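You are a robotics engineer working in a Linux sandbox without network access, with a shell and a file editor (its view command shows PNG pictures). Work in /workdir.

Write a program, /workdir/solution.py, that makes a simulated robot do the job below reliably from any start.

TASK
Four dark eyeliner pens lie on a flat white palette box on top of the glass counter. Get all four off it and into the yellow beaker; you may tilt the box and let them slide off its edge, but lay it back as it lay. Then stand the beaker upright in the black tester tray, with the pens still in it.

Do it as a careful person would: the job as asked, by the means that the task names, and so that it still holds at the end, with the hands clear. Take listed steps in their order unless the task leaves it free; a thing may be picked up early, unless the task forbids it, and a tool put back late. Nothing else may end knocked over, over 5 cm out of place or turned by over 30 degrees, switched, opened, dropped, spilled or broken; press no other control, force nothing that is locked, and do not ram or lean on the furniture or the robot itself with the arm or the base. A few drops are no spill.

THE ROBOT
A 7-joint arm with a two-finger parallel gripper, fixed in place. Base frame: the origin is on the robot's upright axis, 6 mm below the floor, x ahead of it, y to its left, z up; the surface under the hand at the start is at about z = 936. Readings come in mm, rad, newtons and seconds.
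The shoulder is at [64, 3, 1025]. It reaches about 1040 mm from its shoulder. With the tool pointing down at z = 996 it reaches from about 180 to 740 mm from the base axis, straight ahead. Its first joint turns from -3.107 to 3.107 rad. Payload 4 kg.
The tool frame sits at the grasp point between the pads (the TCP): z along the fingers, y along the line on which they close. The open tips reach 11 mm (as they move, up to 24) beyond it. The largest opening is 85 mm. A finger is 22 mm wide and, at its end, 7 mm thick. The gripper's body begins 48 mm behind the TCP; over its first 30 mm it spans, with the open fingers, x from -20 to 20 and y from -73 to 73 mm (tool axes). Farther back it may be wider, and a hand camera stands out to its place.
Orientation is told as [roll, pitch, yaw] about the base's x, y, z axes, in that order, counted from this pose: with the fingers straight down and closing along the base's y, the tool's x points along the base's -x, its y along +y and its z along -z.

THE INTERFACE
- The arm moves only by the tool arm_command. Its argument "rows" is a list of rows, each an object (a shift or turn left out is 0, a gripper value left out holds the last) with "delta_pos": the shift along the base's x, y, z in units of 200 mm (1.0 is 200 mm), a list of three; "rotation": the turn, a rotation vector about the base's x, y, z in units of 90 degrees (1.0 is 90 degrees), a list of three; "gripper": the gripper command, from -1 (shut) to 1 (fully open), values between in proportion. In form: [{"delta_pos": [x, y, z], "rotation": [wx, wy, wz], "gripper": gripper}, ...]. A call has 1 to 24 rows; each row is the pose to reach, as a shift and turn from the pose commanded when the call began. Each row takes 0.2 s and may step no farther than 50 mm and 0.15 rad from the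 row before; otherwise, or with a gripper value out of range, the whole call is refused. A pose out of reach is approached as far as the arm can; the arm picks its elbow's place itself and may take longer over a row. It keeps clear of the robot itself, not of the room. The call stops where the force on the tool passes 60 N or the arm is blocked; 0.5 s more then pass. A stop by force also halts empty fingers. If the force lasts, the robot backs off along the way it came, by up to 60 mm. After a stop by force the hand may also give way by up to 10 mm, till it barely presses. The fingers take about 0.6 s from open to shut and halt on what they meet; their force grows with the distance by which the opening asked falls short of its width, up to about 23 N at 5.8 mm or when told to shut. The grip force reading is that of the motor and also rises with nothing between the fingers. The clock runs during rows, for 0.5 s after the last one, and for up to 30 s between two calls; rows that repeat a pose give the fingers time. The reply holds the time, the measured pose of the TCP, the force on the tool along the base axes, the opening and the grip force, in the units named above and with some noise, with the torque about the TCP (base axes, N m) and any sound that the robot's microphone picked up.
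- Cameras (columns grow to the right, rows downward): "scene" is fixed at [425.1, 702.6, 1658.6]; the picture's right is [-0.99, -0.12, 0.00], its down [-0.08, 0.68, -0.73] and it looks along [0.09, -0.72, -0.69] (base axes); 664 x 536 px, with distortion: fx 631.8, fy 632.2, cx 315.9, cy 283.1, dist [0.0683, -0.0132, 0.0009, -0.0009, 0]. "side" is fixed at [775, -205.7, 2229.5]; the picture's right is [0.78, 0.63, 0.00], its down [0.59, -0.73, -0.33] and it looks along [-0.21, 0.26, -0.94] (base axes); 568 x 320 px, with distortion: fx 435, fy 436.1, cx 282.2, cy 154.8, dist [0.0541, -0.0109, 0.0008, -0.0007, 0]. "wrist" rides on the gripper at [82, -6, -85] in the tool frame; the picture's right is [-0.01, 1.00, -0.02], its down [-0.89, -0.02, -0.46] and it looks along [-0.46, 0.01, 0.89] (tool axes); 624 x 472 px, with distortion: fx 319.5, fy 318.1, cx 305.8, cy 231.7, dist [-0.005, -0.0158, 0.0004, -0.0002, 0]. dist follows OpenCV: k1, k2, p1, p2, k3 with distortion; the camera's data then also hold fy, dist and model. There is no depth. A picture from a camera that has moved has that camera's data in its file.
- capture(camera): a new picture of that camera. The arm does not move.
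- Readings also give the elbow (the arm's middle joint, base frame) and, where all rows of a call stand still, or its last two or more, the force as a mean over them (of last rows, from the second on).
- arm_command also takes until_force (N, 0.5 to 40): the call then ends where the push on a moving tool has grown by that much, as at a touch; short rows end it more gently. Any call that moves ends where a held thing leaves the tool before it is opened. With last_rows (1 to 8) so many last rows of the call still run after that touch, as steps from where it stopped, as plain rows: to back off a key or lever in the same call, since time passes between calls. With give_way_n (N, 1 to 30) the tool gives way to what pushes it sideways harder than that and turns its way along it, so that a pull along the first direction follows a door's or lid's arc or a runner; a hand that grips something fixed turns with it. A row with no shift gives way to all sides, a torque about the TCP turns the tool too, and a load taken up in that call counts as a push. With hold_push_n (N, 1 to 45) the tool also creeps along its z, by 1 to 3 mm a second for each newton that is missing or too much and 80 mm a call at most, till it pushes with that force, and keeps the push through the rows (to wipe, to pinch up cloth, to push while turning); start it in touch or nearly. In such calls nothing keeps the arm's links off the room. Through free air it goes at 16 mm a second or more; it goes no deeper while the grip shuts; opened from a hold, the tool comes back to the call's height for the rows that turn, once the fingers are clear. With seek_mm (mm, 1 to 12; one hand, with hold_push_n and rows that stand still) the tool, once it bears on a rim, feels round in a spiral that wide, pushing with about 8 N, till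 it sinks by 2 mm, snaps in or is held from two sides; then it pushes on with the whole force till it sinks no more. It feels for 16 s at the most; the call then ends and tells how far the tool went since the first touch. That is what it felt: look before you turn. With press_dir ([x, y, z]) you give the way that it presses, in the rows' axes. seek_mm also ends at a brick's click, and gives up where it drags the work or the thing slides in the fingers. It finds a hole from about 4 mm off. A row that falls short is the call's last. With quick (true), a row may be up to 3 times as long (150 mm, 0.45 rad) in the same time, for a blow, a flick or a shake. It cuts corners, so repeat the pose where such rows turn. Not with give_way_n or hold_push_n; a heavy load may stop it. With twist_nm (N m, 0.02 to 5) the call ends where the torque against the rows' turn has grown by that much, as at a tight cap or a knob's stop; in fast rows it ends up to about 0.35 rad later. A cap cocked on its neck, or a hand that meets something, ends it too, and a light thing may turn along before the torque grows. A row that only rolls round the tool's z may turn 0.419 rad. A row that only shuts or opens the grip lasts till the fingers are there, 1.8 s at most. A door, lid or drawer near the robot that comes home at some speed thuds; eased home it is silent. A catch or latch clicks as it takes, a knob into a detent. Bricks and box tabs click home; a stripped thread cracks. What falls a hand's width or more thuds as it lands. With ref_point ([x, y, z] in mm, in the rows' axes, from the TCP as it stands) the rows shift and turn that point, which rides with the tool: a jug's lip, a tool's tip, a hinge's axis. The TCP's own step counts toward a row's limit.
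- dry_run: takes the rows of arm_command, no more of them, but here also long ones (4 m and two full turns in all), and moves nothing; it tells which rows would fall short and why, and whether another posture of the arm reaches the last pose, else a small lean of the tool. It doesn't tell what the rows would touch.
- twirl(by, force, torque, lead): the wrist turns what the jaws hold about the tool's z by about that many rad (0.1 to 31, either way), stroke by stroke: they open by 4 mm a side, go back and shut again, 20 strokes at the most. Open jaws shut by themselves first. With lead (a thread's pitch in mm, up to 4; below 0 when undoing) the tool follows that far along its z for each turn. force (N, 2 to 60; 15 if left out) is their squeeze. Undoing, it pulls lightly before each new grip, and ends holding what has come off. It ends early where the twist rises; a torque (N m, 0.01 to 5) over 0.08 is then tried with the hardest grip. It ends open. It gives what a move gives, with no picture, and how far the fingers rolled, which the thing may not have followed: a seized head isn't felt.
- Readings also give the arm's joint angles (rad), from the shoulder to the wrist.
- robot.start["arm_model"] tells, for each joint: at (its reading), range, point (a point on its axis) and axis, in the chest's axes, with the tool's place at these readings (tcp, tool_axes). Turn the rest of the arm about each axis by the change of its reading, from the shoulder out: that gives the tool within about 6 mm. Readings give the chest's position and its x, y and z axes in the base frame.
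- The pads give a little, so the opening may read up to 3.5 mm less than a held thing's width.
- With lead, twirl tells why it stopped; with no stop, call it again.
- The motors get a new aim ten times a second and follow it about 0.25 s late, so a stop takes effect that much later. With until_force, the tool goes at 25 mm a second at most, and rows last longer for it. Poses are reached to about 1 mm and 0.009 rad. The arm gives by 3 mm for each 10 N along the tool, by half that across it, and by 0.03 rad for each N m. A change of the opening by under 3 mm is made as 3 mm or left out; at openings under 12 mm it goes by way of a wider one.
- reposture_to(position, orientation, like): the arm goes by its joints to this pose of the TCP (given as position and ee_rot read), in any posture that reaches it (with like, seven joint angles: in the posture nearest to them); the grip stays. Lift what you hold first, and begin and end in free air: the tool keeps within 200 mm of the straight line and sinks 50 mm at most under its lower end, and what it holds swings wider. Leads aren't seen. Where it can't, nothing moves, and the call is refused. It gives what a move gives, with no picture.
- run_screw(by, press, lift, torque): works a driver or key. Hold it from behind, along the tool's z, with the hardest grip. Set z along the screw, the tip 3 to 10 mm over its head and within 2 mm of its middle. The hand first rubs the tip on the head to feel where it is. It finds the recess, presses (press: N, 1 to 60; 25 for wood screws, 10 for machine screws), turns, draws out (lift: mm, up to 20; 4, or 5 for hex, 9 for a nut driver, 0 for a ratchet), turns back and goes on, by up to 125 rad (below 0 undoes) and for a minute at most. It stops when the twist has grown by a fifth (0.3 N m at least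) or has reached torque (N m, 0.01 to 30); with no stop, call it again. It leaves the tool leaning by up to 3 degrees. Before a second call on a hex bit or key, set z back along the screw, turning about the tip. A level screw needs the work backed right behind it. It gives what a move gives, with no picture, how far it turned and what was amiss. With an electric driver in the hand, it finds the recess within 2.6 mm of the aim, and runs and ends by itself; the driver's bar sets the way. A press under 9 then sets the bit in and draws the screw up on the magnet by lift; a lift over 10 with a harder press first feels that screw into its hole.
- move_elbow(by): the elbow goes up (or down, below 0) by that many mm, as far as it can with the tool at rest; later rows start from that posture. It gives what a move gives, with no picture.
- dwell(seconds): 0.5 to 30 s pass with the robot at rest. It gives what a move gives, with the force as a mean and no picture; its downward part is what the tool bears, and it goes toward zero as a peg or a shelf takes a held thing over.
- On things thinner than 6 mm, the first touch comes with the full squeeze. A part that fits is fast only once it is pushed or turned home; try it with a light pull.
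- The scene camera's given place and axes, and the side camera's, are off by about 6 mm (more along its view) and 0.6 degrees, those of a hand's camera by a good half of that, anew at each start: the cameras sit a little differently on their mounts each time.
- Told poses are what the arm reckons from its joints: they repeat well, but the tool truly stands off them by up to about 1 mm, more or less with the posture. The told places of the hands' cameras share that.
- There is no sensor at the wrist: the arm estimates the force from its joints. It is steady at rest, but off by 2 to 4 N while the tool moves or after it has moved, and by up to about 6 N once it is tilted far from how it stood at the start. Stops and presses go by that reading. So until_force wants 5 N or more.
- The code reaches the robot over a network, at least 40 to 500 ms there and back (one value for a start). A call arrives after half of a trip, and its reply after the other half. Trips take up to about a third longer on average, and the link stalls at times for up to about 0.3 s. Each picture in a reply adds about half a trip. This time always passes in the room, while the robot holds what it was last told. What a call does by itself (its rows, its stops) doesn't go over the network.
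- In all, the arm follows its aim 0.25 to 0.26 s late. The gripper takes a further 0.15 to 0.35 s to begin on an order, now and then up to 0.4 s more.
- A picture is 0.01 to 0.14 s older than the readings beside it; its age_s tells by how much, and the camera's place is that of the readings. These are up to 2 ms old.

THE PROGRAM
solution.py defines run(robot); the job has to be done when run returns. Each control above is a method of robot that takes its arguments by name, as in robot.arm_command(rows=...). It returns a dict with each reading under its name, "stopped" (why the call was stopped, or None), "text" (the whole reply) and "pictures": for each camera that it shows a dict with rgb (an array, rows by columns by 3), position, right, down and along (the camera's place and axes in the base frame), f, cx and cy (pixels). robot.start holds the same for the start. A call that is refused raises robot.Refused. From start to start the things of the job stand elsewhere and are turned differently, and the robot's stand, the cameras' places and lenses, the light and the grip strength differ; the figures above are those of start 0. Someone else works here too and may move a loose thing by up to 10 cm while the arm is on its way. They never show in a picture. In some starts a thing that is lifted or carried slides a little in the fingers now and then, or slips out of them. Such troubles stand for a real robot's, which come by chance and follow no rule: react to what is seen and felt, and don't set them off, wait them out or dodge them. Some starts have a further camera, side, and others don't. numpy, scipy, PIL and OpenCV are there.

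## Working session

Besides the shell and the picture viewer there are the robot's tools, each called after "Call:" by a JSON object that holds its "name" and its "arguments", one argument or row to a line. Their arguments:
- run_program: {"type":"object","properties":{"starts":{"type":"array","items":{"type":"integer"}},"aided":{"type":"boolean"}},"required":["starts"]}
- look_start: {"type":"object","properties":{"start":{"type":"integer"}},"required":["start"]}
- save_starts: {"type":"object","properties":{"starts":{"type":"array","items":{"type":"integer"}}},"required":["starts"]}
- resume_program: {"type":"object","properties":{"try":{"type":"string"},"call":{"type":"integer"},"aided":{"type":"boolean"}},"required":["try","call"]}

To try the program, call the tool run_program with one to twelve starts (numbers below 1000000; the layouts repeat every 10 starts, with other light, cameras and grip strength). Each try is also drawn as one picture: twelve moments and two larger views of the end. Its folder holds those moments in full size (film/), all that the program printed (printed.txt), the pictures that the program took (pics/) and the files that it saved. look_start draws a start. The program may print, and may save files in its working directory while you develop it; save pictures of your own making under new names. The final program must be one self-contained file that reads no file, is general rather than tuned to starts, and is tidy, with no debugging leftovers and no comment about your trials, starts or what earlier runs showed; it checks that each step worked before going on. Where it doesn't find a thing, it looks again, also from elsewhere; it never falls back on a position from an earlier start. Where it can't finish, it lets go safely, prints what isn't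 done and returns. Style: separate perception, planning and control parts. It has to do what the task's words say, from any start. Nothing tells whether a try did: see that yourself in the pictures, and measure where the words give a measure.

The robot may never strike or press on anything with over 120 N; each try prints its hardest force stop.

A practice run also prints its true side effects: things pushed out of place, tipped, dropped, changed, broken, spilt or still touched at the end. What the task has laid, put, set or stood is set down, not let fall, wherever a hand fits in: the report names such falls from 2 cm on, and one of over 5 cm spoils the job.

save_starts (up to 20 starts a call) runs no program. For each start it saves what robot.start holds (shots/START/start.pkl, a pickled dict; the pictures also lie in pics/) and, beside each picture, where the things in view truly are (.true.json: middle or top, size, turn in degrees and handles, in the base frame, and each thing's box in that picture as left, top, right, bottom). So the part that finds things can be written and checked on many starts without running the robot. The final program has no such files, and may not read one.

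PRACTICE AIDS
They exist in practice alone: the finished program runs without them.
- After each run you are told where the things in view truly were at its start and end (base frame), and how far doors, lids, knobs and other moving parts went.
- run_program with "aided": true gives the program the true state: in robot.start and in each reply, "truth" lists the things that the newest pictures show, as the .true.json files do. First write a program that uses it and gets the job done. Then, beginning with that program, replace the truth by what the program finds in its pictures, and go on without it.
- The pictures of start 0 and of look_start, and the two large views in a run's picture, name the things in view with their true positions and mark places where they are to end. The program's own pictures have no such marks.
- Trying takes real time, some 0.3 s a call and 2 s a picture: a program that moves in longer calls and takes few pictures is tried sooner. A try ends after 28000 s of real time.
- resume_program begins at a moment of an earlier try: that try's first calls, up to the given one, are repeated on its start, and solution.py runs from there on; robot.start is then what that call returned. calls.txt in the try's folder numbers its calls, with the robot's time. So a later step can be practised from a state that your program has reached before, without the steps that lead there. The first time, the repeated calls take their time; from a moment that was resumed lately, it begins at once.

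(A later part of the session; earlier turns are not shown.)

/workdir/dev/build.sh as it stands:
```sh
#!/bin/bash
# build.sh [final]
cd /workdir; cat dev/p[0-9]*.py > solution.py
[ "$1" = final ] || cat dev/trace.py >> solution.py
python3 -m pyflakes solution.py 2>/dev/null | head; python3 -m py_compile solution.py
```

```bash
cd /workdir && cat dev/p5_planning.py
```

```text
# ======================================================================================
# Planning
# ======================================================================================

class Setback(Exception):
    """A step did not work; it may be tried again after a fresh look."""


class Kinematics:
    """The arm as a shoulder, an elbow and a ball wrist, for testing reach and choosing postures."""

    def __init__(self, start):
        model = start["arm_model"]
        chest = Pose(np.array(start["chest position"]), np.array(start["chest axes"]).T)
        tool = Pose(chest.to_base(model["tcp"]), chest.axes @ np.array(model["tool_axes"]).T)
        self.shoulder, elbow, wrist = chest.to_base(model["point"])[[1, 3, 5]]
        self.upper_arm = np.linalg.norm(elbow - self.shoulder)
        self.forearm = np.linalg.norm(wrist - elbow)
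        self.wrist = tool.to_tool(wrist)
        self.limits = np.array(model["range"]) + [0.08, -0.08]

    def drawn_in(self, pose):
        """The pose, drawn toward the robot as far as the arm's span demands."""
        arm = pose.to_base(self.wrist) - self.shoulder
        span = self.upper_arm + self.forearm - 10
        excess = np.hypot(*arm[:2]) - np.sqrt(max(span ** 2 - arm[2] ** 2, 0))
        return pose.shifted(-excess * level(heading_of(arm))) if excess > 0 else pose

    def posture_for(self, pose):
        """The joint angles for a pose, with the elbow straight up and the wrist least wound."""
        arm = pose.to_base(self.wrist) - self.shoulder
        upper, fore = self.upper_arm, self.forearm
        elbow = np.arccos(np.clip((arm @ arm - upper ** 2 - fore ** 2) / (2 * upper * fore), -1, 1))
        shoulder = (np.arctan2(np.hypot(*arm[:2]), arm[2])
                    - np.arctan2(fore * np.sin(elbow), upper + fore * np.cos(elbow)))
        forearm_axes = Rotation.from_euler("ZY", [heading_of(arm), shoulder + elbow]).as_matrix()
        wrist = Rotation.from_matrix(forearm_axes.T @ pose.axes * [-1, -1, 1]).as_euler("ZYZ") * [-1, 1, -1]
        if abs(wrist[0]) > 2.2:
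            wrist = wrapped(wrist * [1, -1, 1] + [np.pi, 0, np.pi])
        return np.r_[heading_of(arm), shoulder, 0, elbow, wrist]

    def reaches(self, *poses):
        joints = np.array([self.posture_for(pose) for pose in poses])
        return (all(self.drawn_in(pose) is pose for pose in poses)
                and np.all((joints > self.limits[:, 0]) & (joints < self.limits[:, 1])))


@lru_cache
def finger_points(opening):
    """Points on the fingers' ends, in tool axes."""
    faces = opening / 2 + np.array([0, 0.5, 1]) * FINGER_THICKNESS
    return lattice(np.linspace(-1, 1, 5) * FINGER_HALF_WIDTH, np.r_[faces, -faces],
                   fingertip_reach(opening) - np.linspace(0, PAD_LENGTH, 11))


@lru_cache
def hand_points(opening):
    """Points on the fingers, their links, the gripper's body, the wrist and the camera."""
    three = np.array([-1, 0, 1])
    return np.vstack([finger_points(opening),
                      lattice(16 * three, [-opening / 2 - 22, opening / 2 + 22], [-22, -36]),
                      lattice(20 * three, np.linspace(-68, 68, 7), [-50, -80]),
                      lattice(38 * three, 38 * three, [-90, -120, -150, -190]),
                      lattice(82 + 24 * three, 28 * three, [-78, -110])])


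def way_is_clear(scene, start, target, tool_points):
    """Whether points that ride with the tool keep off all known things on the straight way."""
    swept = np.vstack([start.toward(target, share).to_base(tool_points) for share in np.linspace(0, 1, 15)])
    return scene.clearance(swept) > 10 and swept[:, 2].min() > scene.surface_z + 35


@dataclass(frozen=True)
class PenGrasp:
    """How to take a pen: `grip` is the point of its axis between the pads, in tool axes."""
    pose: Pose
    opening: float
    grip: np.ndarray
    end: int
    inset: float
    heading: float
    blocked: bool = False

    @property
    def place(self):
        return self.pose.to_base(self.grip)

    def held(self, pen):
        """The pen as it should lie in the shut hand, in tool axes."""
        outward = pen.direction * (-1 if self.end else 1)
        along = unit(outward @ self.pose.axes * [1, 0, 1])
        ends = self.grip + np.outer([-self.inset, pen.length - self.inset], along)
        return Pen(ends[::-1] if self.end else ends)


@dataclass(frozen=True)
class Insertion:
    """The poses with a held pen's tip over the beaker's mouth and at its bottom."""
    above: Pose
    release: Pose


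class Planner:
    """Chooses the poses for looking, grasping and placing."""
    PEN_LEAN = 8 * DEG
    RELEASE_OPENING = 24.0

    def __init__(self, kinematics, hand_view):
        self.kinematics = kinematics
        self.eye = hand_view.tool.to_tool(hand_view.position)
        sight = hand_view.axes[2] @ hand_view.tool.axes
        self.squint = np.arctan2(-sight[0], sight[2])

    def lookout(self, spot, height, turn=0.0, slant=0.0, low_by=0.0):
        """A pose from which the camera sees a spot, `low_by` under the picture's middle."""
        heading = heading_of(spot) + turn
        for angle in slant + np.arange(0, 41, 5) * DEG:
            eye = spot + height * (UP - np.tan(angle) * level(heading))
            pose = Pose.placing(self.eye, eye, tool_axes(heading, self.squint + angle + low_by))
            if self.kinematics.reaches(pose):
                return pose
        raise Setback("a place to be looked at is out of reach")

    def over_beaker(self, beaker):
        return self.lookout(beaker.foot, 290, low_by=11 * DEG)

    def _sighting(self, spot, height, axes, ahead):
        """The pose from which the camera sees a spot pass `ahead` of the open fingertips."""
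        sight = axes @ (np.array([ahead, self.eye[1], fingertip_reach(FULL_OPENING)]) - self.eye)
        return Pose.placing(self.eye, spot + height * sight / sight[2], axes)

    def beside_pen(self, pen, grasp):
        """A view of a pen and its neighbours from the robot's side of it."""
        aside = level(grasp.heading + np.pi / 2)
        inward = -aside * np.copysign(1, aside @ pen.centre)
        return self._sighting(pen.centre + 85 * inward, 255, grasp.pose.axes, 62)

    def over_pen(self, scene, pen, grasp):
        """A view from right above a pen, as close as the open hand may come."""
        for height in range(190, 280, 20):
            pose = self._sighting(pen.centre, height, grasp.pose.axes, 44)
            if scene.clearance(pose.to_base(hand_points(FULL_OPENING))) > 12:
                break
        return pose

    @staticmethod
    def _pen_grasp(pen, end, inset, pitch, skew, opening):
        outward = pen.direction * (-1 if end else 1)
        heading = heading_of(outward) + skew
        axes = tool_axes(heading, pitch)
        lowest_corner = np.array([-FINGER_HALF_WIDTH, 0, fingertip_reach(0)])
        grip = lowest_corner + (5.5 * UP + 4 * level(heading)) @ axes
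        pose = Pose.placing(grip, pen.ends[end] + inset * outward, axes)
        return PenGrasp(pose, opening, grip, end, inset, heading)

    def _pen_grasps(self, scene, pen):
        """Grasps of a lying pen near one of its ends, each with its cost."""
        others = scene.pens_other_than(pen)
        jaws = ((0, 30), (0, 24), (0, 19), (22, 36), (-22, 36), (45, 52), (-45, 52))
        for end, inset, pitch, (skew, opening) in itertools.product((0, 1), (14, 28, 45), (30, 15, 45), jaws):
            grasp = self._pen_grasp(pen, end, inset, pitch * DEG, skew * DEG, opening)
            if abs(grasp.pose.winding) > 160 * DEG:
                continue
            fingers = grasp.pose.to_base(finger_points(opening))
            gap = min((other.distance(fingers).min() for other in others), default=np.inf)
            room = scene.clearance(grasp.pose.to_base(hand_points(opening)))
            awkwardness = (0.3 * (inset - 14) + 0.2 * abs(pitch - 30) + 0.3 * abs(skew)
                           + 0.3 * abs(opening - 30) + 0.02 * abs(grasp.pose.winding / DEG + 60))
            failures = sum(flat_distance(place, grasp.place) < 10 for place in scene.failures)
            risk = 4 * np.clip(2.5 - gap, 0, 2) + 25 * (gap < 0.5) + max(0, 7 - room, 7 - 2 * room) + 8 * failures
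            yield awkwardness + risk, replace(grasp, blocked=gap < 0.5)

    def choose_pen(self, scene, pens):
        """The pen that is easiest to take, with its grasp; of equals, the one nearest the beaker."""
        options = [(cost + 0.02 * flat_distance(pen.centre, scene.beaker.foot), pen, grasp)
                   for pen in pens for cost, grasp in self._pen_grasps(scene, pen)]
        for _, pen, grasp in sorted(options, key=lambda option: option[0]):
            if self.kinematics.reaches(grasp.pose, grasp.pose.shifted(25 * UP)):
                return pen, grasp
        return None

    @staticmethod
    def pen_push(scene, pen, end):
        """Where the shut fingers stand behind a pen's end, clear of its neighbours, and their stroke."""
        heading = heading_of(pen.ends[1 - end] - pen.ends[end])
        behind = pen.ends[end] - 18 * level(heading) - pen.radius * UP
        others = scene.pens_other_than(pen)
        spot = max((behind + side * level(heading + np.pi / 2) for side in (0, -4, 4)),
                   key=lambda spot: min(other.distance(spot + 45 * level(heading)) for other in others))
        return Pose.placing(fingertip_reach(0) * UP, spot, tool_axes(heading, 0)), 48 * level(heading)

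    def _upright(self, heading, grip, tip):
        """The tool's axes that hold a pen tip down, leaning a little toward a heading."""
        along = tip - grip
        return tool_axes(heading + np.pi, np.arctan2(along[2], along[0]) + self.PEN_LEAN - np.pi / 2)

    def insertion_approach(self, scene, grip, tip, winding):
        """The pose that shows both the held pen and the beaker, and the heading toward the beaker."""
        beaker = scene.beaker
        overhead = at_height(beaker.foot, beaker.top_z + 6 + np.linalg.norm(tip - grip))
        options = []
        for turn in np.array([30, 50, 75, -30, -50, -75]) * DEG:
            heading = heading_of(beaker.foot) + turn
            before = Pose.placing(grip, overhead - 75 * level(heading),
                                  tool_axes(heading + np.pi, self.squint - 62 * DEG))
            release = Pose.placing(tip, beaker.foot + 8 * UP, self._upright(heading, grip, tip))
            room = scene.clutter_clearance(release.to_base(hand_points(self.RELEASE_OPENING)))
            cost = 3 * abs(turn) + 4 * (turn * winding > 0) + 3 * (turn < 0) + max(0, 25 - room)
            options.append((cost, before, release, heading))
        for _, before, release, heading in sorted(options, key=lambda option: option[0]):
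            if self.kinematics.reaches(before, release, release.raised_to(before.position[2])):
                return before, heading
        raise Setback("the beaker is out of reach with the pen upright")

    def insertions(self, scene, heading, grip, tip):
        """Ways to lower the held pen beside those already in the beaker, the roomiest first."""
        beaker, heads, feet = scene.beaker, scene.covered, -0.7 * scene.covered
        ahead, aside = level([heading, heading + np.pi / 2])

        def room(spot):
            lane = spot + np.outer([-15, 0, 10], ahead)
            return (flat_distance(lane[:, None], heads).min(initial=10)
                    + 0.3 * flat_distance(spot, feet).min(initial=7))

        offsets = np.array([(-12, 15), (-12, -15), (-19, 0), (-3, 19), (-3, -19), (-6, 0), (8, 0)])
        spots = offsets * beaker.radius / 38 @ [ahead, aside]
        order = np.argsort([0.15 * rank - room(spot) for rank, spot in enumerate(spots)])
        fingers = np.vstack([hand_points(12), hand_points(self.RELEASE_OPENING)])
        for spot in spots[order]:
            release = Pose.placing(tip, beaker.foot + spot + 9 * UP, self._upright(heading, grip, tip))
            above = release.shifted((beaker.top_z - beaker.foot[2] - 3) * UP)
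            lifts = np.arange(60.0)
            gaps = beaker.wall_distance(release.to_base(fingers) + lifts[:, None, None] * UP).min(axis=1)
            yield Insertion(above, release.shifted(lifts[gaps < 4].max(initial=0) * UP))

    def beaker_transfer(self, scene):
        """The poses that hold the beaker where it stands and in the middle of the tray.

        The hand comes a little from the side, which keeps the wrist off its singular, straight pose.
        """
        def holding(beaker, turn, pitch):
            heading = heading_of(beaker.foot) + turn
            return Pose(at_height(beaker.foot, beaker.rim_z - 33) - (beaker.radius - 35) * level(heading),
                        tool_axes(heading, pitch))

        options = []
        for turn, pitch in lattice([22, -30, 45, -45], [55, 45, 62]) * DEG:
            grasp, place = holding(scene.beaker, turn, pitch), holding(scene.beaker_at_goal(), turn, pitch)
            room = scene.clutter_clearance(grasp.to_base(hand_points(FULL_OPENING)))
            options.append((5 * abs(turn) + 20 * abs(pitch - 52 * DEG) + max(0, 15 - room), grasp, place))
        for _, grasp, place in sorted(options, key=lambda option: option[0]):
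            if self.kinematics.reaches(grasp, place):
                return grasp, place
        raise Setback("the beaker or the tray is out of reach")
```

```bash
cd /workdir && cat dev/p6_control.py dev/p7_job.py
```

```text
# ======================================================================================
# Control
# ======================================================================================

class Arm:
    """Moves the hand, works the gripper and takes pictures."""
    ROW_TIME = 0.2
    ROW_TURN = 0.125
    ROWS_PER_CALL = 20
    POSTURE_SLACK = np.array([0.35, 0.35, 0.35, 0.35, 1.0, 1.0, 1.0])
    AXES_AT_ZERO = np.diag([-1.0, 1.0, -1.0])

    def __init__(self, robot):
        self.robot = robot
        self.kinematics = Kinematics(robot.start)
        self.mounting_error = np.zeros(6)
        self.asked_opening = FULL_OPENING
        self._note(robot.start)

    def _call(self, control, **arguments):
        try:
            return control(**arguments)
        except self.robot.Refused as refusal:
            raise Setback(f"the robot refused a call ({refusal})") from refusal

    def _note(self, reply):
        axes = Rotation.from_euler("xyz", reply["ee_rot"]).as_matrix() @ self.AXES_AT_ZERO
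        self.pose = Pose(np.array(reply["position"], float), axes)
        self.joints = np.array(reply["joint angles"], float)
        self.opening = reply["gripper_width"]
        self.stopped = reply["stopped"]

    def view_of(self, camera, picture):
        if camera == "wrist":
            return View(picture, self.pose, self.opening).correct(self.mounting_error)
        return View(picture)

    def look(self, camera="wrist"):
        return self.view_of(camera, self._call(self.robot.capture, camera=camera)["pictures"][camera])

    def _run(self, poses, **options):
        gripper = float(np.clip(2 * self.asked_opening / FULL_OPENING - 1, -1, 1))
        ways = [self.pose.way_to(pose) for pose in poses]
        rows = [{"delta_pos": (shift / 200).tolist(), "rotation": (turn / (np.pi / 2)).tolist(),
                 "gripper": gripper} for shift, turn in ways]
        self._note(self._call(self.robot.arm_command, rows=rows, **options))

    def _path(self, target, speed):
        """One pose for each row, easing in and out."""
        def at(shares):
            return [self.kinematics.drawn_in(self.pose.toward(target, share)) for share in shares]

        probes = at(np.linspace(0, 1, 13))
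        steps = np.linalg.norm([a.way_to(b) for a, b in zip(probes, probes[1:])], axis=2)
        count = int(np.ceil(len(steps) * (steps / [speed * self.ROW_TIME, self.ROW_TURN]).max()))
        paces = np.r_[0.5, np.ones(max(count - 1, 0)), 0.5]
        return at(np.cumsum(paces) / paces.sum())

    def is_at(self, target):
        shift, turn = self.pose.way_to(self.kinematics.drawn_in(target))
        return np.linalg.norm(shift) < 4 and np.linalg.norm(turn) < 0.04

    def feel_toward(self, target, speed, force):
        """Move till the hand touches something; tells whether it did."""
        self._follow(self._path(target, speed), until_force=force)
        return self.stopped is not None

    def _follow(self, path, **options):
        for first in range(0, len(path), self.ROWS_PER_CALL):
            part = path[first:first + self.ROWS_PER_CALL]
            self._run(part, **options)
            if self.stopped or not self.is_at(part[-1]):
                return

    def move(self, target, speed=200, opening=None):
        """Move through free air."""
        if opening is not None:
            self.asked_opening = opening
        for _ in range(3):
            self._follow(self._path(target, speed))
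            if self.stopped:
                raise Setback(f"the arm {self.stopped.split(';')[0]}")
            if self.is_at(target):
                return
        raise Setback("the arm fell short of its aim")

    def rise(self, z, speed=200):
        if self.pose.position[2] < z - 10:
            self.move(self.pose.raised_to(z), speed)

    def travel(self, target, safe_z, opening=None):
        """Go up to a safe height, across, and down."""
        self.rise(safe_z)
        self.move(target.raised_to(safe_z), opening=opening)
        if not self.is_at(target):
            self.move(target)

    def take_posture(self, target):
        """Go to a pose by the joints, to end with the elbow up and the wrist unwound."""
        joints = self.kinematics.posture_for(target)
        if self.is_at(target) and np.all(np.abs(joints - self.joints) < self.POSTURE_SLACK):
            return
        angles = Rotation.from_matrix(target.axes @ self.AXES_AT_ZERO).as_euler("xyz")
        self._note(self._call(self.robot.reposture_to, position=target.position.tolist(),
                              orientation=angles.tolist(), like=joints.tolist()))

    def grip(self, opening):
        self.asked_opening = opening
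        self._run([self.pose] * 3)


# ======================================================================================
# The job: keeping track of the scene
# ======================================================================================

class Observer:
    """Moves the hand camera about and keeps the scene up to date."""
    TRAVEL_HEIGHT = 160.0

    def __init__(self, arm, planner, first_views):
        self.arm, self.planner, self.first_views = arm, planner, first_views
        self.fixed_cameras = [camera for camera in first_views if camera != "wrist"]
        self.scene = Scene()

    @property
    def safe_z(self):
        return self.scene.surface_z + self.TRAVEL_HEIGHT

    def look_from(self, pose):
        self.arm.travel(pose, self.safe_z, FULL_OPENING)
        return self.arm.look()

    def look_at(self, place, height, **how):
        return self.look_from(self.planner.lookout(at_height(place, self.scene.surface_z), height, **how))

    def sweep(self, centre, height):
        """Views of the counter at a place and then round it."""
        ahead, aside = level(heading_of(centre) + np.array([0, np.pi / 2]))
        for forth, left in ((0, 0), (1, 0), (1, -1), (0, -1), (0, 1), (1, 1), (2, 0.5), (2, -0.5), (-1, 0)):
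            place = centre + 160 * (forth * ahead + left * aside)
            if 330 < np.hypot(*place[:2]) < 930:
                yield self.look_at(place, height)

    def spot_beaker(self, model):
        """The beaker's rough place, from the fixed cameras or else by looking round."""
        beaker = guess_beaker([self.arm.look(camera) for camera in self.fixed_cameras], model)
        if beaker is None:
            ahead = at_height([560, 160], model.foot[2])
            self.arm.rise(self.safe_z + 80)
            self.arm.take_posture(self.planner.lookout(ahead, 400))
            guesses = (guess_beaker([view], model) for view in self.sweep(ahead, 400))
            beaker = next((guess for guess in guesses if guess is not None), None)
        if beaker is None:
            raise Setback("no upright beaker is to be seen")
        return beaker

    def survey(self):
        """Look from several sides, true up the hand camera, and measure the things."""
        arm, scene = self.arm, self.scene
        rough = self.spot_beaker(Beaker(scene.surface_z * UP))
        inward = -level(heading_of(rough.foot))
        arm.take_posture(self.planner.lookout(rough.foot + 170 * inward, 400))
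        views = [arm.look()]
        views += [self.look_at(rough.foot + 90 * inward, 340, turn=turn * DEG, slant=24 * DEG)
                  for turn in (-50, 50)]
        views.append(self.look_from(self.planner.over_beaker(rough)))
        arm.mounting_error = estimate_mounting_error(views + [self.first_views["wrist"]])
        for view in views:
            view.correct(arm.mounting_error)
        scene.beaker = fit_beaker(views, guess_beaker(views, rough) or rough, with_size=True)
        if scene.beaker is None:
            raise Setback("the beaker could not be measured")
        scene.surface_z = scene.beaker.foot[2]
        scene.clutter = find_clutter(views + list(self.first_views.values()), scene.beaker)
        scene.tray = self.tray_in(views)
        self.note_pens(views[0])
        scene.pen_place = np.mean([pen.centre for pen in scene.pens] or [rough.foot + 250 * inward], axis=0)

    def look_into_beaker(self):
        """Place the beaker from straight above and see where pens stand in it."""
        arm, scene = self.arm, self.scene
        for _ in range(3):
            known = scene.beaker
            pose = self.planner.over_beaker(known)
            arm.travel(pose, self.safe_z, FULL_OPENING)
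            arm.take_posture(pose)
            view = arm.look()
            found = find_beaker(view, known)
            scene.beaker = found or self.spot_beaker(known)
            if found is not None and flat_distance(found.foot, known.foot) < 15:
                scene.covered = covered_spots(view, found)
                return
        raise Setback("the beaker could not be placed from above")

    def follow_beaker(self, view):
        """Check the beaker's place in a view; tells whether it still stands where it stood."""
        found = find_beaker(view, self.scene.beaker)
        if found is None:
            raise Setback("the beaker is no longer in view")
        if flat_distance(found.foot, self.scene.beaker.foot) < 9:
            return True
        self.scene.beaker = found
        return False

    def tray_in(self, views):
        trays = (find_tray(view, self.scene.surface_z + Tray.DEPTH) for view in views)
        return next((tray for tray in trays if tray is not None), None)

    def place_tray(self):
        """Place the tray from straight above."""
        scene = self.scene
        for _ in range(3):
            place = scene.tray.rim if scene.tray else scene.pen_place
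            scene.tray = self.tray_in(self.sweep(place, 330))
            if scene.tray is None:
                break
            if flat_distance(scene.tray.rim, place) < 50:
                return
        raise Setback("the tray is not to be seen")

    def tray_by_fixed_cameras(self):
        """The tray as each fixed camera sees it; a held beaker hides it from the hand camera."""
        rim = self.scene.tray.rim
        seen = {camera: find_tray(self.arm.look(camera), rim[2]) for camera in self.fixed_cameras}
        return {camera: tray for camera, tray in seen.items() if tray and flat_distance(tray.rim, rim) < 130}

    def pens_in(self, view):
        """The pens seen outside the beaker, but for those that have proved false or beyond help."""
        scene = self.scene
        pens = find_pens(view.hide(scene.beaker.outline()), scene.surface_z + 18, scene.tray)
        return [pen for pen in pens if np.hypot(*pen.centre[:2]) < 900
                and scene.failures_at(pen) < (5 if pen.score > CLEAR_PEN_SCORE else 2)]

    def note_pens(self, view):
        """Bring the list of pens up to date with a view; gives also the doubtful ones in it."""
        scene = self.scene
        seen = self.pens_in(view)
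        sure = [pen for pen in seen if pen.score > CLEAR_PEN_SCORE or nearest_pen(scene.pens, pen)]
        scene.pens = sure + [pen for pen in scene.pens_other_than(*sure) if not shows_whole(view, pen)]
        return seen

    def search_for_pens(self, missing):
        """Look over the counter: briefly when no pen is missing, else till one turns up."""
        doubtful = []
        for view in itertools.islice(self.sweep(self.scene.pen_place, 310), None if missing > 0 else 2):
            doubtful += self.note_pens(view)
            if self.scene.pens:
                return
        self.scene.pens = distinct(doubtful)[:1] if missing > 0 else []

    def place_pen(self, pen, grasp):
        """Place a roughly known pen exactly, by two close views."""
        scene = self.scene
        from_aside = self.look_from(self.planner.beside_pen(pen, grasp))
        self.note_pens(from_aside)
        pen = nearest_pen(scene.pens, pen) or pen
        from_above = self.look_from(self.planner.over_pen(scene, pen, grasp))
        located = [locate_pen(from_above, from_aside, seen, scene.surface_z, scene.tray)
                   for seen in find_pens(from_above, pen.centre[2], scene.tray, near=pen.centre)]
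        located = distinct([seen for seen in located if seen is not None])
        scene.pens = located + scene.pens_other_than(pen, *located)
        exact = nearest_pen(located, pen)
        if exact is None:
            scene.failures.append(pen.centre)
            raise Setback("a closer look showed no pen where one was expected")
        return exact


# ======================================================================================
# The job: the steps
# ======================================================================================

@dataclass(frozen=True)
class Load:
    """A thing in the hand: how wide it may be, and how to put it back where it was taken."""
    name: str
    widths: tuple
    origin: Pose
    safe_z: float
    opening: float


class Job:
    """Carries out the task step by step, looking again before and after each step."""
    MOST_STEPS = 26
    MOST_SETBACKS_IN_A_ROW = 7

    def __init__(self, robot):
        self.arm = Arm(robot)
        first_views = {camera: self.arm.view_of(camera, picture)
                       for camera, picture in robot.start["pictures"].items()}
        self.planner = Planner(self.arm.kinematics, first_views["wrist"])
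        self.observer = Observer(self.arm, self.planner, first_views)
        self.scene = self.observer.scene
        self.load = None
        self.stowed = 0
        self.cover_before_slip = None
        self.counter_searched = False
        self.beaker_placed = False

    def carry_out(self):
        setbacks = 0
        for _ in range(self.MOST_STEPS):
            try:
                self.take_next_step()
                setbacks = 0
            except Setback as setback:
                print(f"Setback: {setback}.")
                setbacks += 1
            if self.beaker_placed or setbacks >= self.MOST_SETBACKS_IN_A_ROW:
                break
        self.withdraw()
        self.report()

    def take_next_step(self):
        observer, scene = self.observer, self.scene
        if self.load is not None:
            self.put_back()
        if scene.beaker is None:
            observer.survey()
        else:
            self.check_beaker_contents()
        if not scene.pens and not self.counter_searched:
            observer.search_for_pens(PEN_COUNT - self.stowed)
            self.counter_searched = not scene.pens
        if scene.pens:
            self.stow_pen()
            return
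        observer.place_tray()
        self.beaker_placed = scene.beaker_is_in_tray()
        if not self.beaker_placed:
            self.move_beaker()

    def check_beaker_contents(self):
        """Look into the beaker, and correct the count if pens have fallen in or out."""
        before = len(self.scene.covered)
        self.observer.look_into_beaker()
        now = len(self.scene.covered)
        if self.cover_before_slip is not None and now > self.cover_before_slip + LEAST_COVER_OF_A_PEN:
            self.stowed += 1
        self.cover_before_slip = None
        if self.stowed > 0 and now < max(0.55 * before, self.stowed * LEAST_COVER_OF_A_PEN):
            self.stowed = min(self.stowed - 1, round(now / USUAL_COVER_OF_A_PEN))
            self.counter_searched = False

    def withdraw(self):
        """Set down what may still be held, and take the hand clear."""
        arm = self.arm
        try:
            if self.load is not None:
                if self.holds_load():
                    arm.feel_toward(arm.pose.shifted((self.scene.surface_z - arm.pose.position[2]) * UP), 25, 6)
                self.let_go(self.load.opening)
            arm.rise(self.observer.safe_z)
        except Setback as setback:
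            print(f"Not done: the hand is not clear, as {setback}.")

    def report(self):
        if self.stowed < PEN_COUNT:
            print(f"Not done: only {self.stowed} of {PEN_COUNT} pens are known to be in the beaker.")
        if not self.beaker_placed:
            print("Not done: the beaker was not seen standing in the tray.")
        if self.stowed >= PEN_COUNT and self.beaker_placed:
            print("Done: the pens are in the beaker, and the beaker stands in the tray.")

    # ---- what the hand holds ----

    def holds_load(self):
        return self.load.widths[0] < self.arm.opening < self.load.widths[1]

    def check_load(self):
        if not self.holds_load():
            raise Setback(f"the {self.load.name} is not between the fingers")

    def let_go(self, opening, back_off=60):
        self.arm.grip(max(opening, self.arm.opening + 6))
        self.load = None
        self.arm.move(self.arm.pose.shifted(back_off * (0.4 * UP - self.arm.pose.axes[:, 2])), speed=80)

    def put_back(self):
        """After a setback, return what is held to where it was taken, and open the hand."""
        load = self.load
        if self.holds_load():
            self.arm.travel(load.origin.shifted(60 * UP), load.safe_z)
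            self.arm.feel_toward(load.origin.shifted(-3 * UP), speed=20, force=6)
        elif load.name == "pen":
            self.cover_before_slip = len(self.scene.covered)
        else:
            self.counter_searched = False
        self.let_go(load.opening)

    # ---- the pens ----

    def stow_pen(self):
        scene = self.scene
        pen = self.observer.place_pen(*self.plan_for(scene.pens))
        pen, grasp = self.plan_for([pen])
        if grasp.blocked:
            self.push_pen_free(pen, grasp)
            return
        self.pick_pen(pen, grasp)
        self.stowed = min(self.stowed, PEN_COUNT - 1)
        self.insert_pen(grasp.held(pen), grasp)
        self.stowed += 1
        self.let_go(self.planner.RELEASE_OPENING, back_off=45)

    def plan_for(self, pens):
        """The pen that is easiest to take, with its grasp."""
        choice = self.planner.choose_pen(self.scene, pens)
        if choice is None:
            self.scene.failures += [pen.centre for pen in pens] * 3
            self.scene.pens = self.scene.pens_other_than(*pens)
            raise Setback("no pen in view is within reach")
        return choice

    def touch_down(self, pose, opening):
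        """Lower the fingertips to what a pen lies on; tells whether they met it."""
        arm = self.arm
        hover = pose.shifted(45 * UP)
        if np.linalg.norm(arm.pose.way_to(hover)[1]) > 20 * DEG:
            arm.travel(hover, self.observer.safe_z, opening)
        else:
            arm.move(hover, opening=opening)
        return arm.feel_toward(pose.shifted(-13 * UP), speed=18, force=5)

    def push_pen_free(self, pen, grasp):
        """Slide a pen lengthwise along its neighbour, so that the ends of both stand free."""
        arm = self.arm
        start, stroke = self.planner.pen_push(self.scene, pen, grasp.end)
        self.scene.failures.append(grasp.place)
        if not self.touch_down(start, 0):
            raise Setback("the fingers found no footing behind a hemmed-in pen")
        arm.move(arm.pose.shifted(2.5 * UP))
        arm.feel_toward(arm.pose.shifted(stroke), speed=25, force=7)
        arm.move(arm.pose.shifted(30 * UP - 0.1 * stroke), speed=80)
        self.scene.pens = []

    def pick_pen(self, pen, grasp):
        arm, scene = self.arm, self.scene
        touched = self.touch_down(grasp.pose, grasp.opening)
        arm.move(arm.pose.shifted(1 * UP) if touched else grasp.pose.shifted(-3 * UP))
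        self.load = Load("pen", (9, 16), arm.pose, self.observer.safe_z + 70, grasp.opening)
        arm.grip(0)
        scene.pens = scene.pens_other_than(pen)
        if not self.holds_load():
            scene.failures.append(grasp.place)
        self.check_load()
        arm.rise(scene.surface_z + 82, speed=80)

    def insert_pen(self, held, grasp):
        """Turn the held pen upright, see how it sits in the fingers, and lower it into the beaker."""
        arm, scene = self.arm, self.scene
        for _ in range(4):
            self.check_load()
            before, heading = self.planner.insertion_approach(
                scene, grasp.grip, held.ends[1 - grasp.end], arm.pose.winding)
            if way_is_clear(scene, arm.pose, before, np.vstack([hand_points(12), np.linspace(*held.ends, 6)])):
                arm.move(before)
            else:
                arm.travel(before, self.observer.safe_z)
            self.check_load()
            view = arm.look()
            held = find_held_pen(view, held, grasp.grip)
            if self.observer.follow_beaker(view) and self.lower_pen(heading, grasp.grip, held.ends[1 - grasp.end]):
                return
        raise Setback("the pen found no way into the beaker")

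    def lower_pen(self, heading, grip, tip):
        """Lower the upright pen beside those in the beaker; tells whether it got to the bottom."""
        arm, beaker = self.arm, self.scene.beaker
        for way in itertools.islice(self.planner.insertions(self.scene, heading, grip, tip), 4):
            arm.move(way.above, speed=120)
            arm.feel_toward(way.release, speed=50, force=6)
            self.check_load()
            found = find_beaker(arm.look(), beaker)
            in_place = found is not None and flat_distance(found.foot, beaker.foot) < 14
            if in_place and arm.pose.position[2] < way.release.position[2] + 22:
                return True
            arm.move(way.above, speed=80)
            if not in_place:
                break
        return False

    # ---- the beaker ----

    def move_beaker(self):
        """Carry the beaker high enough to clear the tray's wall even if it slides, and set it down."""
        arm, scene = self.arm, self.scene
        tray_before = self.observer.tray_by_fixed_cameras()
        grasp, place = self.planner.beaker_transfer(scene)
        carry_z = place.position[2] - Tray.FLOOR + Tray.DEPTH + 45
        self.grasp_beaker(grasp, carry_z)
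        arm.rise(carry_z, speed=70)
        self.check_held_beaker(scene.beaker.shifted(arm.pose.position - grasp.position))
        arm.move(place.raised_to(carry_z), speed=120)
        if has_moved(tray_before, self.observer.tray_by_fixed_cameras()):
            raise Setback("the tray has been moved")
        if not arm.feel_toward(place.shifted(-12 * UP), speed=20, force=6):
            raise Setback("the beaker met no floor in the tray")
        self.check_held_beaker(scene.beaker_at_goal(), tolerance=15)
        arm.move(arm.pose.shifted(1 * UP))
        scene.beaker = scene.beaker_at_goal()
        self.let_go(FULL_OPENING, back_off=70)

    def grasp_beaker(self, grasp, carry_z):
        arm = self.arm
        before = grasp.shifted(-90 * grasp.axes[:, 2])
        arm.travel(before, self.observer.safe_z, FULL_OPENING)
        if not self.observer.follow_beaker(arm.look()):
            raise Setback("the beaker has been moved")
        arm.feel_toward(grasp, speed=40, force=7)
        if (np.linalg.norm(arm.pose.position - grasp.position) > 6
                or rim_offset(arm.look(), self.scene.beaker) > 9):
            arm.move(before, speed=70)
            raise Setback("the fingers did not get round the beaker")
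        self.load = Load("beaker", (55, 82), arm.pose, carry_z, FULL_OPENING)
        arm.grip(0)
        self.check_load()

    def check_held_beaker(self, expected, tolerance=10):
        self.check_load()
        if rim_offset(self.arm.look(), expected) > tolerance:
            raise Setback("the held beaker is not where it should be")


def run(robot):
    Job(robot).carry_out()
```

```bash
cd /workdir && cat dev/p0_geometry.py dev/trace.py dev/scen.py dev/scen.sh
```

```text
"""Put the four eyeliner pens into the yellow beaker, then stand the beaker in the black tray.

The pens are picked off the palette box one by one, so the box itself is never moved. Each is
taken obliquely near one end, turned upright and lowered to the beaker's bottom.

Parts: geometry, perception, planning, control, and the job that ties them together.
Lengths are in mm, angles in rad, and places in the base frame unless said otherwise.
"""
import itertools
from dataclasses import dataclass, field, replace
from functools import cached_property, lru_cache

import cv2
import numpy as np
from scipy.optimize import least_squares
from scipy.spatial import cKDTree
from scipy.spatial.transform import Rotation

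PEN_COUNT = 4
ROUGH_SURFACE_Z = 936.0


# ======================================================================================
# Geometry
# ======================================================================================

UP = np.array([0.0, 0.0, 1.0])
DEG = np.pi / 180
FULL_OPENING = 85.0
FINGER_HALF_WIDTH = 11.0
FINGER_THICKNESS = 7.5
PAD_LENGTH = 38.0


def unit(vectors):
    return vectors / np.maximum(np.linalg.norm(vectors, axis=-1, keepdims=True), 1e-9)


def level(heading):
    """The horizontal unit vector(s) of a heading."""
    heading = np.asarray(heading, float)
    return np.stack([np.cos(heading), np.sin(heading), np.zeros_like(heading)], axis=-1)


def heading_of(vector):
    return float(np.arctan2(vector[1], vector[0]))


def wrapped(angle):
    return (angle + np.pi) % (2 * np.pi) - np.pi


def at_height(point, z):
    return np.array([point[0], point[1], z], float)


def flat_distance(a, b):
    return np.linalg.norm(np.asarray(a)[..., :2] - np.asarray(b)[..., :2], axis=-1)


def segment_distance(points, a, b):
    share = np.clip((points - a) @ (b - a) / ((b - a) @ (b - a)), 0, 1)
    return np.linalg.norm(points - a - share[..., None] * (b - a), axis=-1)


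def lattice(*axes):
    return np.array(list(itertools.product(*axes)), float)


def fingertip_reach(opening):
    """How far the tips stand beyond the TCP; they swing forward as the jaws close."""
    return float(np.interp(opening, [0, 30, 45, 60, 75, 85], [24, 23.5, 22, 19.5, 15, 11]))


@dataclass(frozen=True)
class Pose:
    """The tool's place; the columns of `axes` are its x, y and z."""
    position: np.ndarray
    axes: np.ndarray

    @classmethod
    def placing(cls, tool_point, place, axes):
        """The pose with these axes that brings a point of the tool to a place."""
        return cls(place - axes @ tool_point, axes)

    def to_base(self, points):
        return np.asarray(points) @ self.axes.T + self.position

    def to_tool(self, points):
        return (np.asarray(points) - self.position) @ self.axes

    def shifted(self, shift):
        return Pose(self.position + shift, self.axes)

    def raised_to(self, z):
        return self.shifted(UP * max(0.0, z - self.position[2]))

    def way_to(self, other):
        """Shift and rotation vector that lead to another pose."""
        turn = Rotation.from_matrix(other.axes @ self.axes.T).as_rotvec()
        return other.position - self.position, turn

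    @property
    def swing(self):
        """The rotation vector by which the fingers lean from straight down."""
        fingers = self.axes[:, 2]
        return unit(np.cross(-UP, fingers)) * np.arccos(np.clip(-fingers[2], -1, 1))

    @property
    def winding(self):
        """How far the wrist is wound from where the camera stands out away from the robot."""
        upright_x = Rotation.from_rotvec(-self.swing).as_matrix() @ self.axes[:, 0]
        return wrapped(heading_of(upright_x) - heading_of(self.position))

    def toward(self, other, share):
        """A pose on the straight way to another; the wrist never winds through its dead angle."""
        position, swing, winding = (
            (1 - share) * mine + share * theirs for mine, theirs in
            ((self.position, other.position), (self.swing, other.swing), (self.winding, other.winding)))
        return Pose(position, Rotation.from_rotvec(swing).as_matrix()
                    @ tool_axes(heading_of(position) + winding, 0))


def tool_axes(heading, pitch):
    """Fingers down with the camera toward `heading`, then pitched that way."""
    ahead = level(heading)
    z = np.sin(pitch) * ahead - np.cos(pitch) * UP
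    x = np.cos(pitch) * ahead + np.sin(pitch) * UP
    return np.column_stack([x, np.cross(z, x), z])


@dataclass(frozen=True)
class Beaker:
    """An upright, slightly conical cup; `radius` is that of its rim."""
    foot: np.ndarray
    height: float = 94.0
    radius: float = 38.5
    score: float = 0.0
    TAPER = 0.86

    @property
    def rim_z(self):
        return self.foot[2] + self.height

    @property
    def top_z(self):
        """The height to which pens that stand in it may reach."""
        return self.foot[2] + 1.08 * Pen.USUAL_LENGTH

    def shifted(self, shift):
        return replace(self, foot=self.foot + shift)

    def outline(self):
        ring = self.radius * level(np.linspace(0, 2 * np.pi, 48, endpoint=False))
        return self.foot + np.vstack([ring * self.TAPER, ring + UP * self.height])

    def distance(self, points):
        """Distance of points from the beaker and the pens that may stand in it."""
        aside = flat_distance(points, self.foot) - self.radius
        return np.maximum(aside, points[..., 2] - self.top_z)

    def wall_distance(self, points):
        aside = np.abs(flat_distance(points, self.foot) - self.radius + 1.5) - 1.5
        return np.hypot(np.maximum(aside, 0), np.maximum(points[..., 2] - self.rim_z, 0))


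@dataclass(frozen=True)
class Pen:
    """A dark rod from the cap's end to the other, with a bright ring where the cap ends."""
    ends: np.ndarray
    score: float = 0.0
    USUAL_LENGTH = 113.0
    SLENDERNESS = 0.056
    RING_AT = 0.412

    @property
    def centre(self):
        return self.ends.mean(axis=0)

    @property
    def length(self):
        return float(np.linalg.norm(self.ends[1] - self.ends[0]))

    @property
    def radius(self):
        return self.SLENDERNESS * self.length

    @property
    def direction(self):
        return unit(self.ends[1] - self.ends[0])

    def distance(self, points):
        inset = self.direction * self.radius / 2
        return segment_distance(points, self.ends[0] + inset, self.ends[1] - inset) - self.radius

    def is_same(self, other):
        """Whether two sightings are of one pen; their heights may be guesses."""
        return (abs(self.direction @ other.direction) > 0.95
                and self.distance(at_height(other.centre, self.centre[2])) < 3)


@dataclass(frozen=True)
class Tray:
    """A shallow rectangular tray, placed by the middle of its rim."""
    rim: np.ndarray
    heading: float
    half_sizes: np.ndarray
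    score: float = 0.0
    DEPTH = 28.0
    FLOOR = 4.0
    WALL = 7.0

    def outside(self, points):
        """How far points lie outside the rim, seen from above; negative within."""
        local = (points - self.rim) @ level([self.heading, self.heading + np.pi / 2]).T
        return (np.abs(local) - self.half_sizes).max(axis=-1)

    def wall_distance(self, points):
        aside = np.abs(self.outside(points) + self.WALL / 2) - self.WALL / 2
        return np.maximum(aside, points[..., 2] - self.rim[2])


@dataclass
class Scene:
    """What is known of the things on the counter."""
    surface_z: float = ROUGH_SURFACE_Z
    beaker: Beaker = None
    tray: Tray = None
    clutter: cKDTree = None                         # points within other tall things
    pens: list = field(default_factory=list)        # the pens outside the beaker
    pen_place: np.ndarray = None                    # where the pens lay at first
    failures: list = field(default_factory=list)    # places where going for a pen came to nothing
    covered: np.ndarray = field(default_factory=lambda: np.zeros((0, 3)))   # see covered_spots

    def beaker_at_goal(self):
        return replace(self.beaker, foot=at_height(self.tray.rim, self.surface_z + Tray.FLOOR))

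    def beaker_is_in_tray(self):
        return bool(self.tray.outside(self.beaker.foot) < -Beaker.TAPER * self.beaker.radius - Tray.WALL)

    def failures_at(self, pen):
        return sum(pen.distance(at_height(place, pen.centre[2])) < 8 for place in self.failures)

    def pens_other_than(self, *pens):
        return [known for known in self.pens if not any(known.is_same(pen) for pen in pens)]

    def clearance(self, points):
        """The least distance of points from the beaker, the tray's walls and other tall things."""
        return min(self.beaker.distance(points).min(), self.clutter_clearance(points),
                   self.tray.wall_distance(points).min() if self.tray else np.inf)

    def clutter_clearance(self, points):
        return self.clutter.query(points)[0].min() - 10




# ---- DEV TRACE (not part of the final program) ----
import pickle, builtins, time, traceback
_LOG = open('log.txt', 'w'); _N = [0, 0]
np.set_printoptions(precision=1, suppress=True, linewidth=250)
def _log(*a): builtins.print(*a, file=_LOG, flush=True)
def print(*a): builtins.print(*[str(x)[:110] for x in a]); _log('!!', *a)
def _fmt(x):
    if isinstance(x, Pose): return f'Pose{x.position}w{x.winding/DEG:.0f}'
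    if isinstance(x, Pen): return f'Pen{x.ends.ravel()}L{x.length:.0f}s{x.score:.2f}'
    if isinstance(x, Beaker): return f'Beaker{x.foot}h{x.height:.1f}r{x.radius:.1f}'
    if isinstance(x, Tray): return f'Tray{x.rim}s{x.score:.2f}'
    if isinstance(x, PenGrasp): return f'Grasp({_fmt(x.pose)} o{x.opening} e{x.end} i{x.inset} p{np.linalg.norm(x.pose.swing)/DEG:.0f})'
    if isinstance(x, (list, tuple)): return '[' + ', '.join(map(_fmt, x)) + ']'
    return str(x)
def _wrap(f, name):
    def g(*a, **k):
        r = f(*a, **k); _log(' =', name, _fmt(r)); return r
    return g
for _n in 'estimate_mounting_error find_beaker find_held_pen find_tray rim_offset locate_pen fit_beaker'.split(): globals()[_n] = _wrap(globals()[_n], _n)
for _n in 'plan_for push_pen_free lower_pen put_back'.split(): setattr(Job, _n, _wrap(getattr(Job, _n), _n))
for _n in 'spot_beaker pens_in place_pen'.split(): setattr(Observer, _n, _wrap(getattr(Observer, _n), _n))
_cs = covered_spots
def covered_spots(v, b):
    r = _cs(v, b); _log(' = covered', len(r)); return r
_ft = Arm.feel_toward
def _feel(self, target, speed, force):
    r = _ft(self, target, speed, force); _log(' = feel', r, self.pose.position - target.position); return r
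Arm.feel_toward = _feel
_note0 = Arm._note
def _note(self, r):
    _note0(self, r); _N[1] += 1
    extra = {k: v for k, v in r.items() if k not in self.robot.start and k[:6] not in ('joints', 'mean f')}
    _log(f'#{_N[1] - 1} t{r["t"]}', _fmt(self.pose), 'q', self.joints, 'F', r['contact_force'], 'w', self.opening, (r['stopped'] or '')[:70], extra or '')
    if _N[1] > 500 or r['t'] > 1500: raise RuntimeError('dev budget')
Arm._note = _note
def _look(self, camera='wrist'):
    r = self.robot.capture(camera=camera); pic = r['pictures'][camera]; _N[1] += 1
    tag = [f.name for f in traceback.extract_stack() if not f.name.startswith(('_', '<', 'look_at', 'look_from', 'sweep', 'tray_in')) and f.name != 'g'][-1]
    pickle.dump(dict(pic=pic, truth=r.get('truth'), p=self.pose.position, R=self.pose.axes, w=self.opening, err=self.mounting_error), open(f'c{_N[0]:02d}_{tag}.pkl', 'wb'))
    _log(f'#{_N[1] - 1} look c{_N[0]:02d}', tag, camera); _N[0] += 1
    return self.view_of(camera, pic)
Arm.look = _look

# ---- DEV SCENARIOS ----
_done = set()
def once(tag):
    if tag in SCEN and tag not in _done:
        _done.add(tag); _log('!! Setback: SCEN', tag); return True
    return False
def caller(n=3): return [f.name for f in traceback.extract_stack() if f.name not in ('g','_feel')][-n]
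_init = Job.__init__
def _i(self, robot):
    global JOB
    for cam in ('scene', 'side', 'wrist'):
        try:
            if cam not in robot.start['pictures']: robot.start['pictures'][cam] = robot.capture(camera=cam)['pictures'][cam]
        except robot.Refused: pass
    _init(self, robot); JOB = self; self.stowed = STOWED
Job.__init__ = _i
_grip = Arm.grip
def _g(self, o):
    if o == 0 and caller() == 'grasp_beaker' and once('slide'): self.move(self.pose.shifted(28 * UP), speed=40)
    _grip(self, o)
Arm.grip = _g
_move = Arm.move
def _m(self, target, speed=200, opening=None):
    c = caller()
    for tag in SCEN:
        if (tag.startswith('bdrop') and c == 'move_beaker' and speed == 120 or tag.startswith('pdrop') and JOB.load and (c == 'insert_pen' or c == 'travel' and caller(4) == 'insert_pen')) and once(tag):
            path = self._path(target, speed); n = max(1, int(len(path) * float(tag[5:]))); w = self.opening
            ways = [self.pose.way_to(p) for p in path[:n]]
            rows = [{"delta_pos": (s / 200).tolist(), "rotation": (t / (np.pi / 2)).tolist(), "gripper": -1 if k < n - 2 else min(1, 2 * (w + 9) / 85 - 1)} for k, (s, t) in enumerate(ways)]
            self._note(self.robot.arm_command(rows=rows)); _grip(self, 0 if tag[0] == 'p' else 85)
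            raise Setback('scenario drop')
    _move(self, target, speed, opening)
Arm.move = _m
_fb = Observer.follow_beaker
def _f(self, view):
    c = caller()
    if c == 'insert_pen' and once('bmove_early'): pass
    r = _fb(self, view)
    if c == 'insert_pen' and r and once('bmove_late'): self.scene.beaker = self.scene.beaker.shifted(np.array([-35, -50, 0]))
    return r
Observer.follow_beaker = _f
_pp = Job.pick_pen
def _p(self, pen, grasp):
    _pp(self, pen, grasp)
    for tag, d in (('bmove_a', [-90, -30, 0]), ('bmove_b', [80, 40, 0]), ('bmove_c', [30, -90, 0])):
        if once(tag): self.scene.beaker = self.scene.beaker.shifted(np.array(d)); break
    if len(self.scene.pens) and once('adjacent'):
        o = min(self.scene.pens, key=lambda q: flat_distance(q.centre, pen.centre)); d = at_height(o.centre - pen.centre, 0)
        p = self.load.origin.shifted(d - unit(d) * 15.5); a = self.arm
        _move(a, p.shifted(25 * UP)); a.feel_toward(p.shifted(UP * 3), 15, 5); _grip(a, 17); a.rise(self.observer.safe_z); _grip(a, 0); self.scene.pens = []
        raise Setback('scenario adjacent')
Job.pick_pen = _p
_hm = has_moved
def has_moved(a, b): return True if once('traymove') else _hm(a, b)
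#!/bin/bash
# scen.sh STOWED tag...
cd /workdir; dev/build.sh; n=$1; shift; echo "STOWED=$n; SCEN='$*'.split()" >> solution.py; cat dev/scen.py >> solution.py
```

```bash
cd /workdir && ls runs/018_start41 | head -80; grep -n "" runs/018_start41/log.txt | awk 'NR>=1' | grep -n -E "#(12[0-9]|13[0-9]|14[0-9]|15[0-2]) " | head -3; wc -l runs/018_start41/log.txt
```

```text
c00_spot_beaker.pkl
c01_spot_beaker.pkl
c02_survey.pkl
c03_survey.pkl
c04_survey.pkl
c05_survey.pkl
c06_place_pen.pkl
c07_place_pen.pkl
c08_look_into_beaker.pkl
c09_look_into_beaker.pkl
c10_search_for_pens.pkl
c11_place_pen.pkl
c12_place_pen.pkl
c13_look_into_beaker.pkl
c14_look_into_beaker.pkl
c15_place_pen.pkl
c16_place_pen.pkl
c17_insert_pen.pkl
c18_insert_pen.pkl
c19_lower_pen.pkl
c20_look_into_beaker.pkl
c21_place_pen.pkl
c22_place_pen.pkl
c23_insert_pen.pkl
c24_lower_pen.pkl
c25_look_into_beaker.pkl
c26_place_pen.pkl
c27_place_pen.pkl
c28_look_into_beaker.pkl
c29_place_pen.pkl
c30_place_pen.pkl
c31_look_into_beaker.pkl
c32_place_pen.pkl
c33_place_pen.pkl
c34_look_into_beaker.pkl
c35_search_for_pens.pkl
c36_place_pen.pkl
c37_place_pen.pkl
c38_insert_pen.pkl
c39_look_into_beaker.pkl
c40_spot_beaker.pkl
c41_spot_beaker.pkl
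c42_spot_beaker.pkl
c43_spot_beaker.pkl
c44_spot_beaker.pkl
c45_spot_beaker.pkl
c46_spot_beaker.pkl
c47_spot_beaker.pkl
c48_spot_beaker.pkl
c49_spot_beaker.pkl
c50_spot_beaker.pkl
c51_look_into_beaker.pkl
c52_spot_beaker.pkl
c53_spot_beaker.pkl
c54_spot_beaker.pkl
c55_spot_beaker.pkl
c56_spot_beaker.pkl
c57_spot_beaker.pkl
c58_spot_beaker.pkl
c59_spot_beaker.pkl
c60_spot_beaker.pkl
c61_spot_beaker.pkl
c62_spot_beaker.pkl
c63_look_into_beaker.pkl
c64_spot_beaker.pkl
c65_spot_beaker.pkl
c66_spot_beaker.pkl
c67_spot_beaker.pkl
c68_spot_beaker.pkl
c69_spot_beaker.pkl
c70_spot_beaker.pkl
c71_spot_beaker.pkl
c72_spot_beaker.pkl
c73_spot_beaker.pkl
c74_spot_beaker.pkl
calls.txt
film
film.png
log.txt
pics
257:257:#120 t260.9 Pose[603.5 394.7 989.5]w-75 q [ 1.   1.   0.3  0.7  0.3  1.5 -1.5] F [0.0, -2.7, -0.4] w 36.1  
258:258:#121 t263.0 Pose[ 576.8  410.  1065.4]w-77 q [ 1.   1.   0.3  0.4  0.2  1.8 -1.5] F [0.5, -1.9, -0.9] w 36.1  
260:260:#122 t264.1 Pose[ 571.2  402.1 1086.9]w-77 q [ 1.   0.9  0.3  0.4  0.3  1.8 -1.4] F [-0.5, -1.2, -1.3] w 36.1  
418 runs/018_start41/log.txt
```

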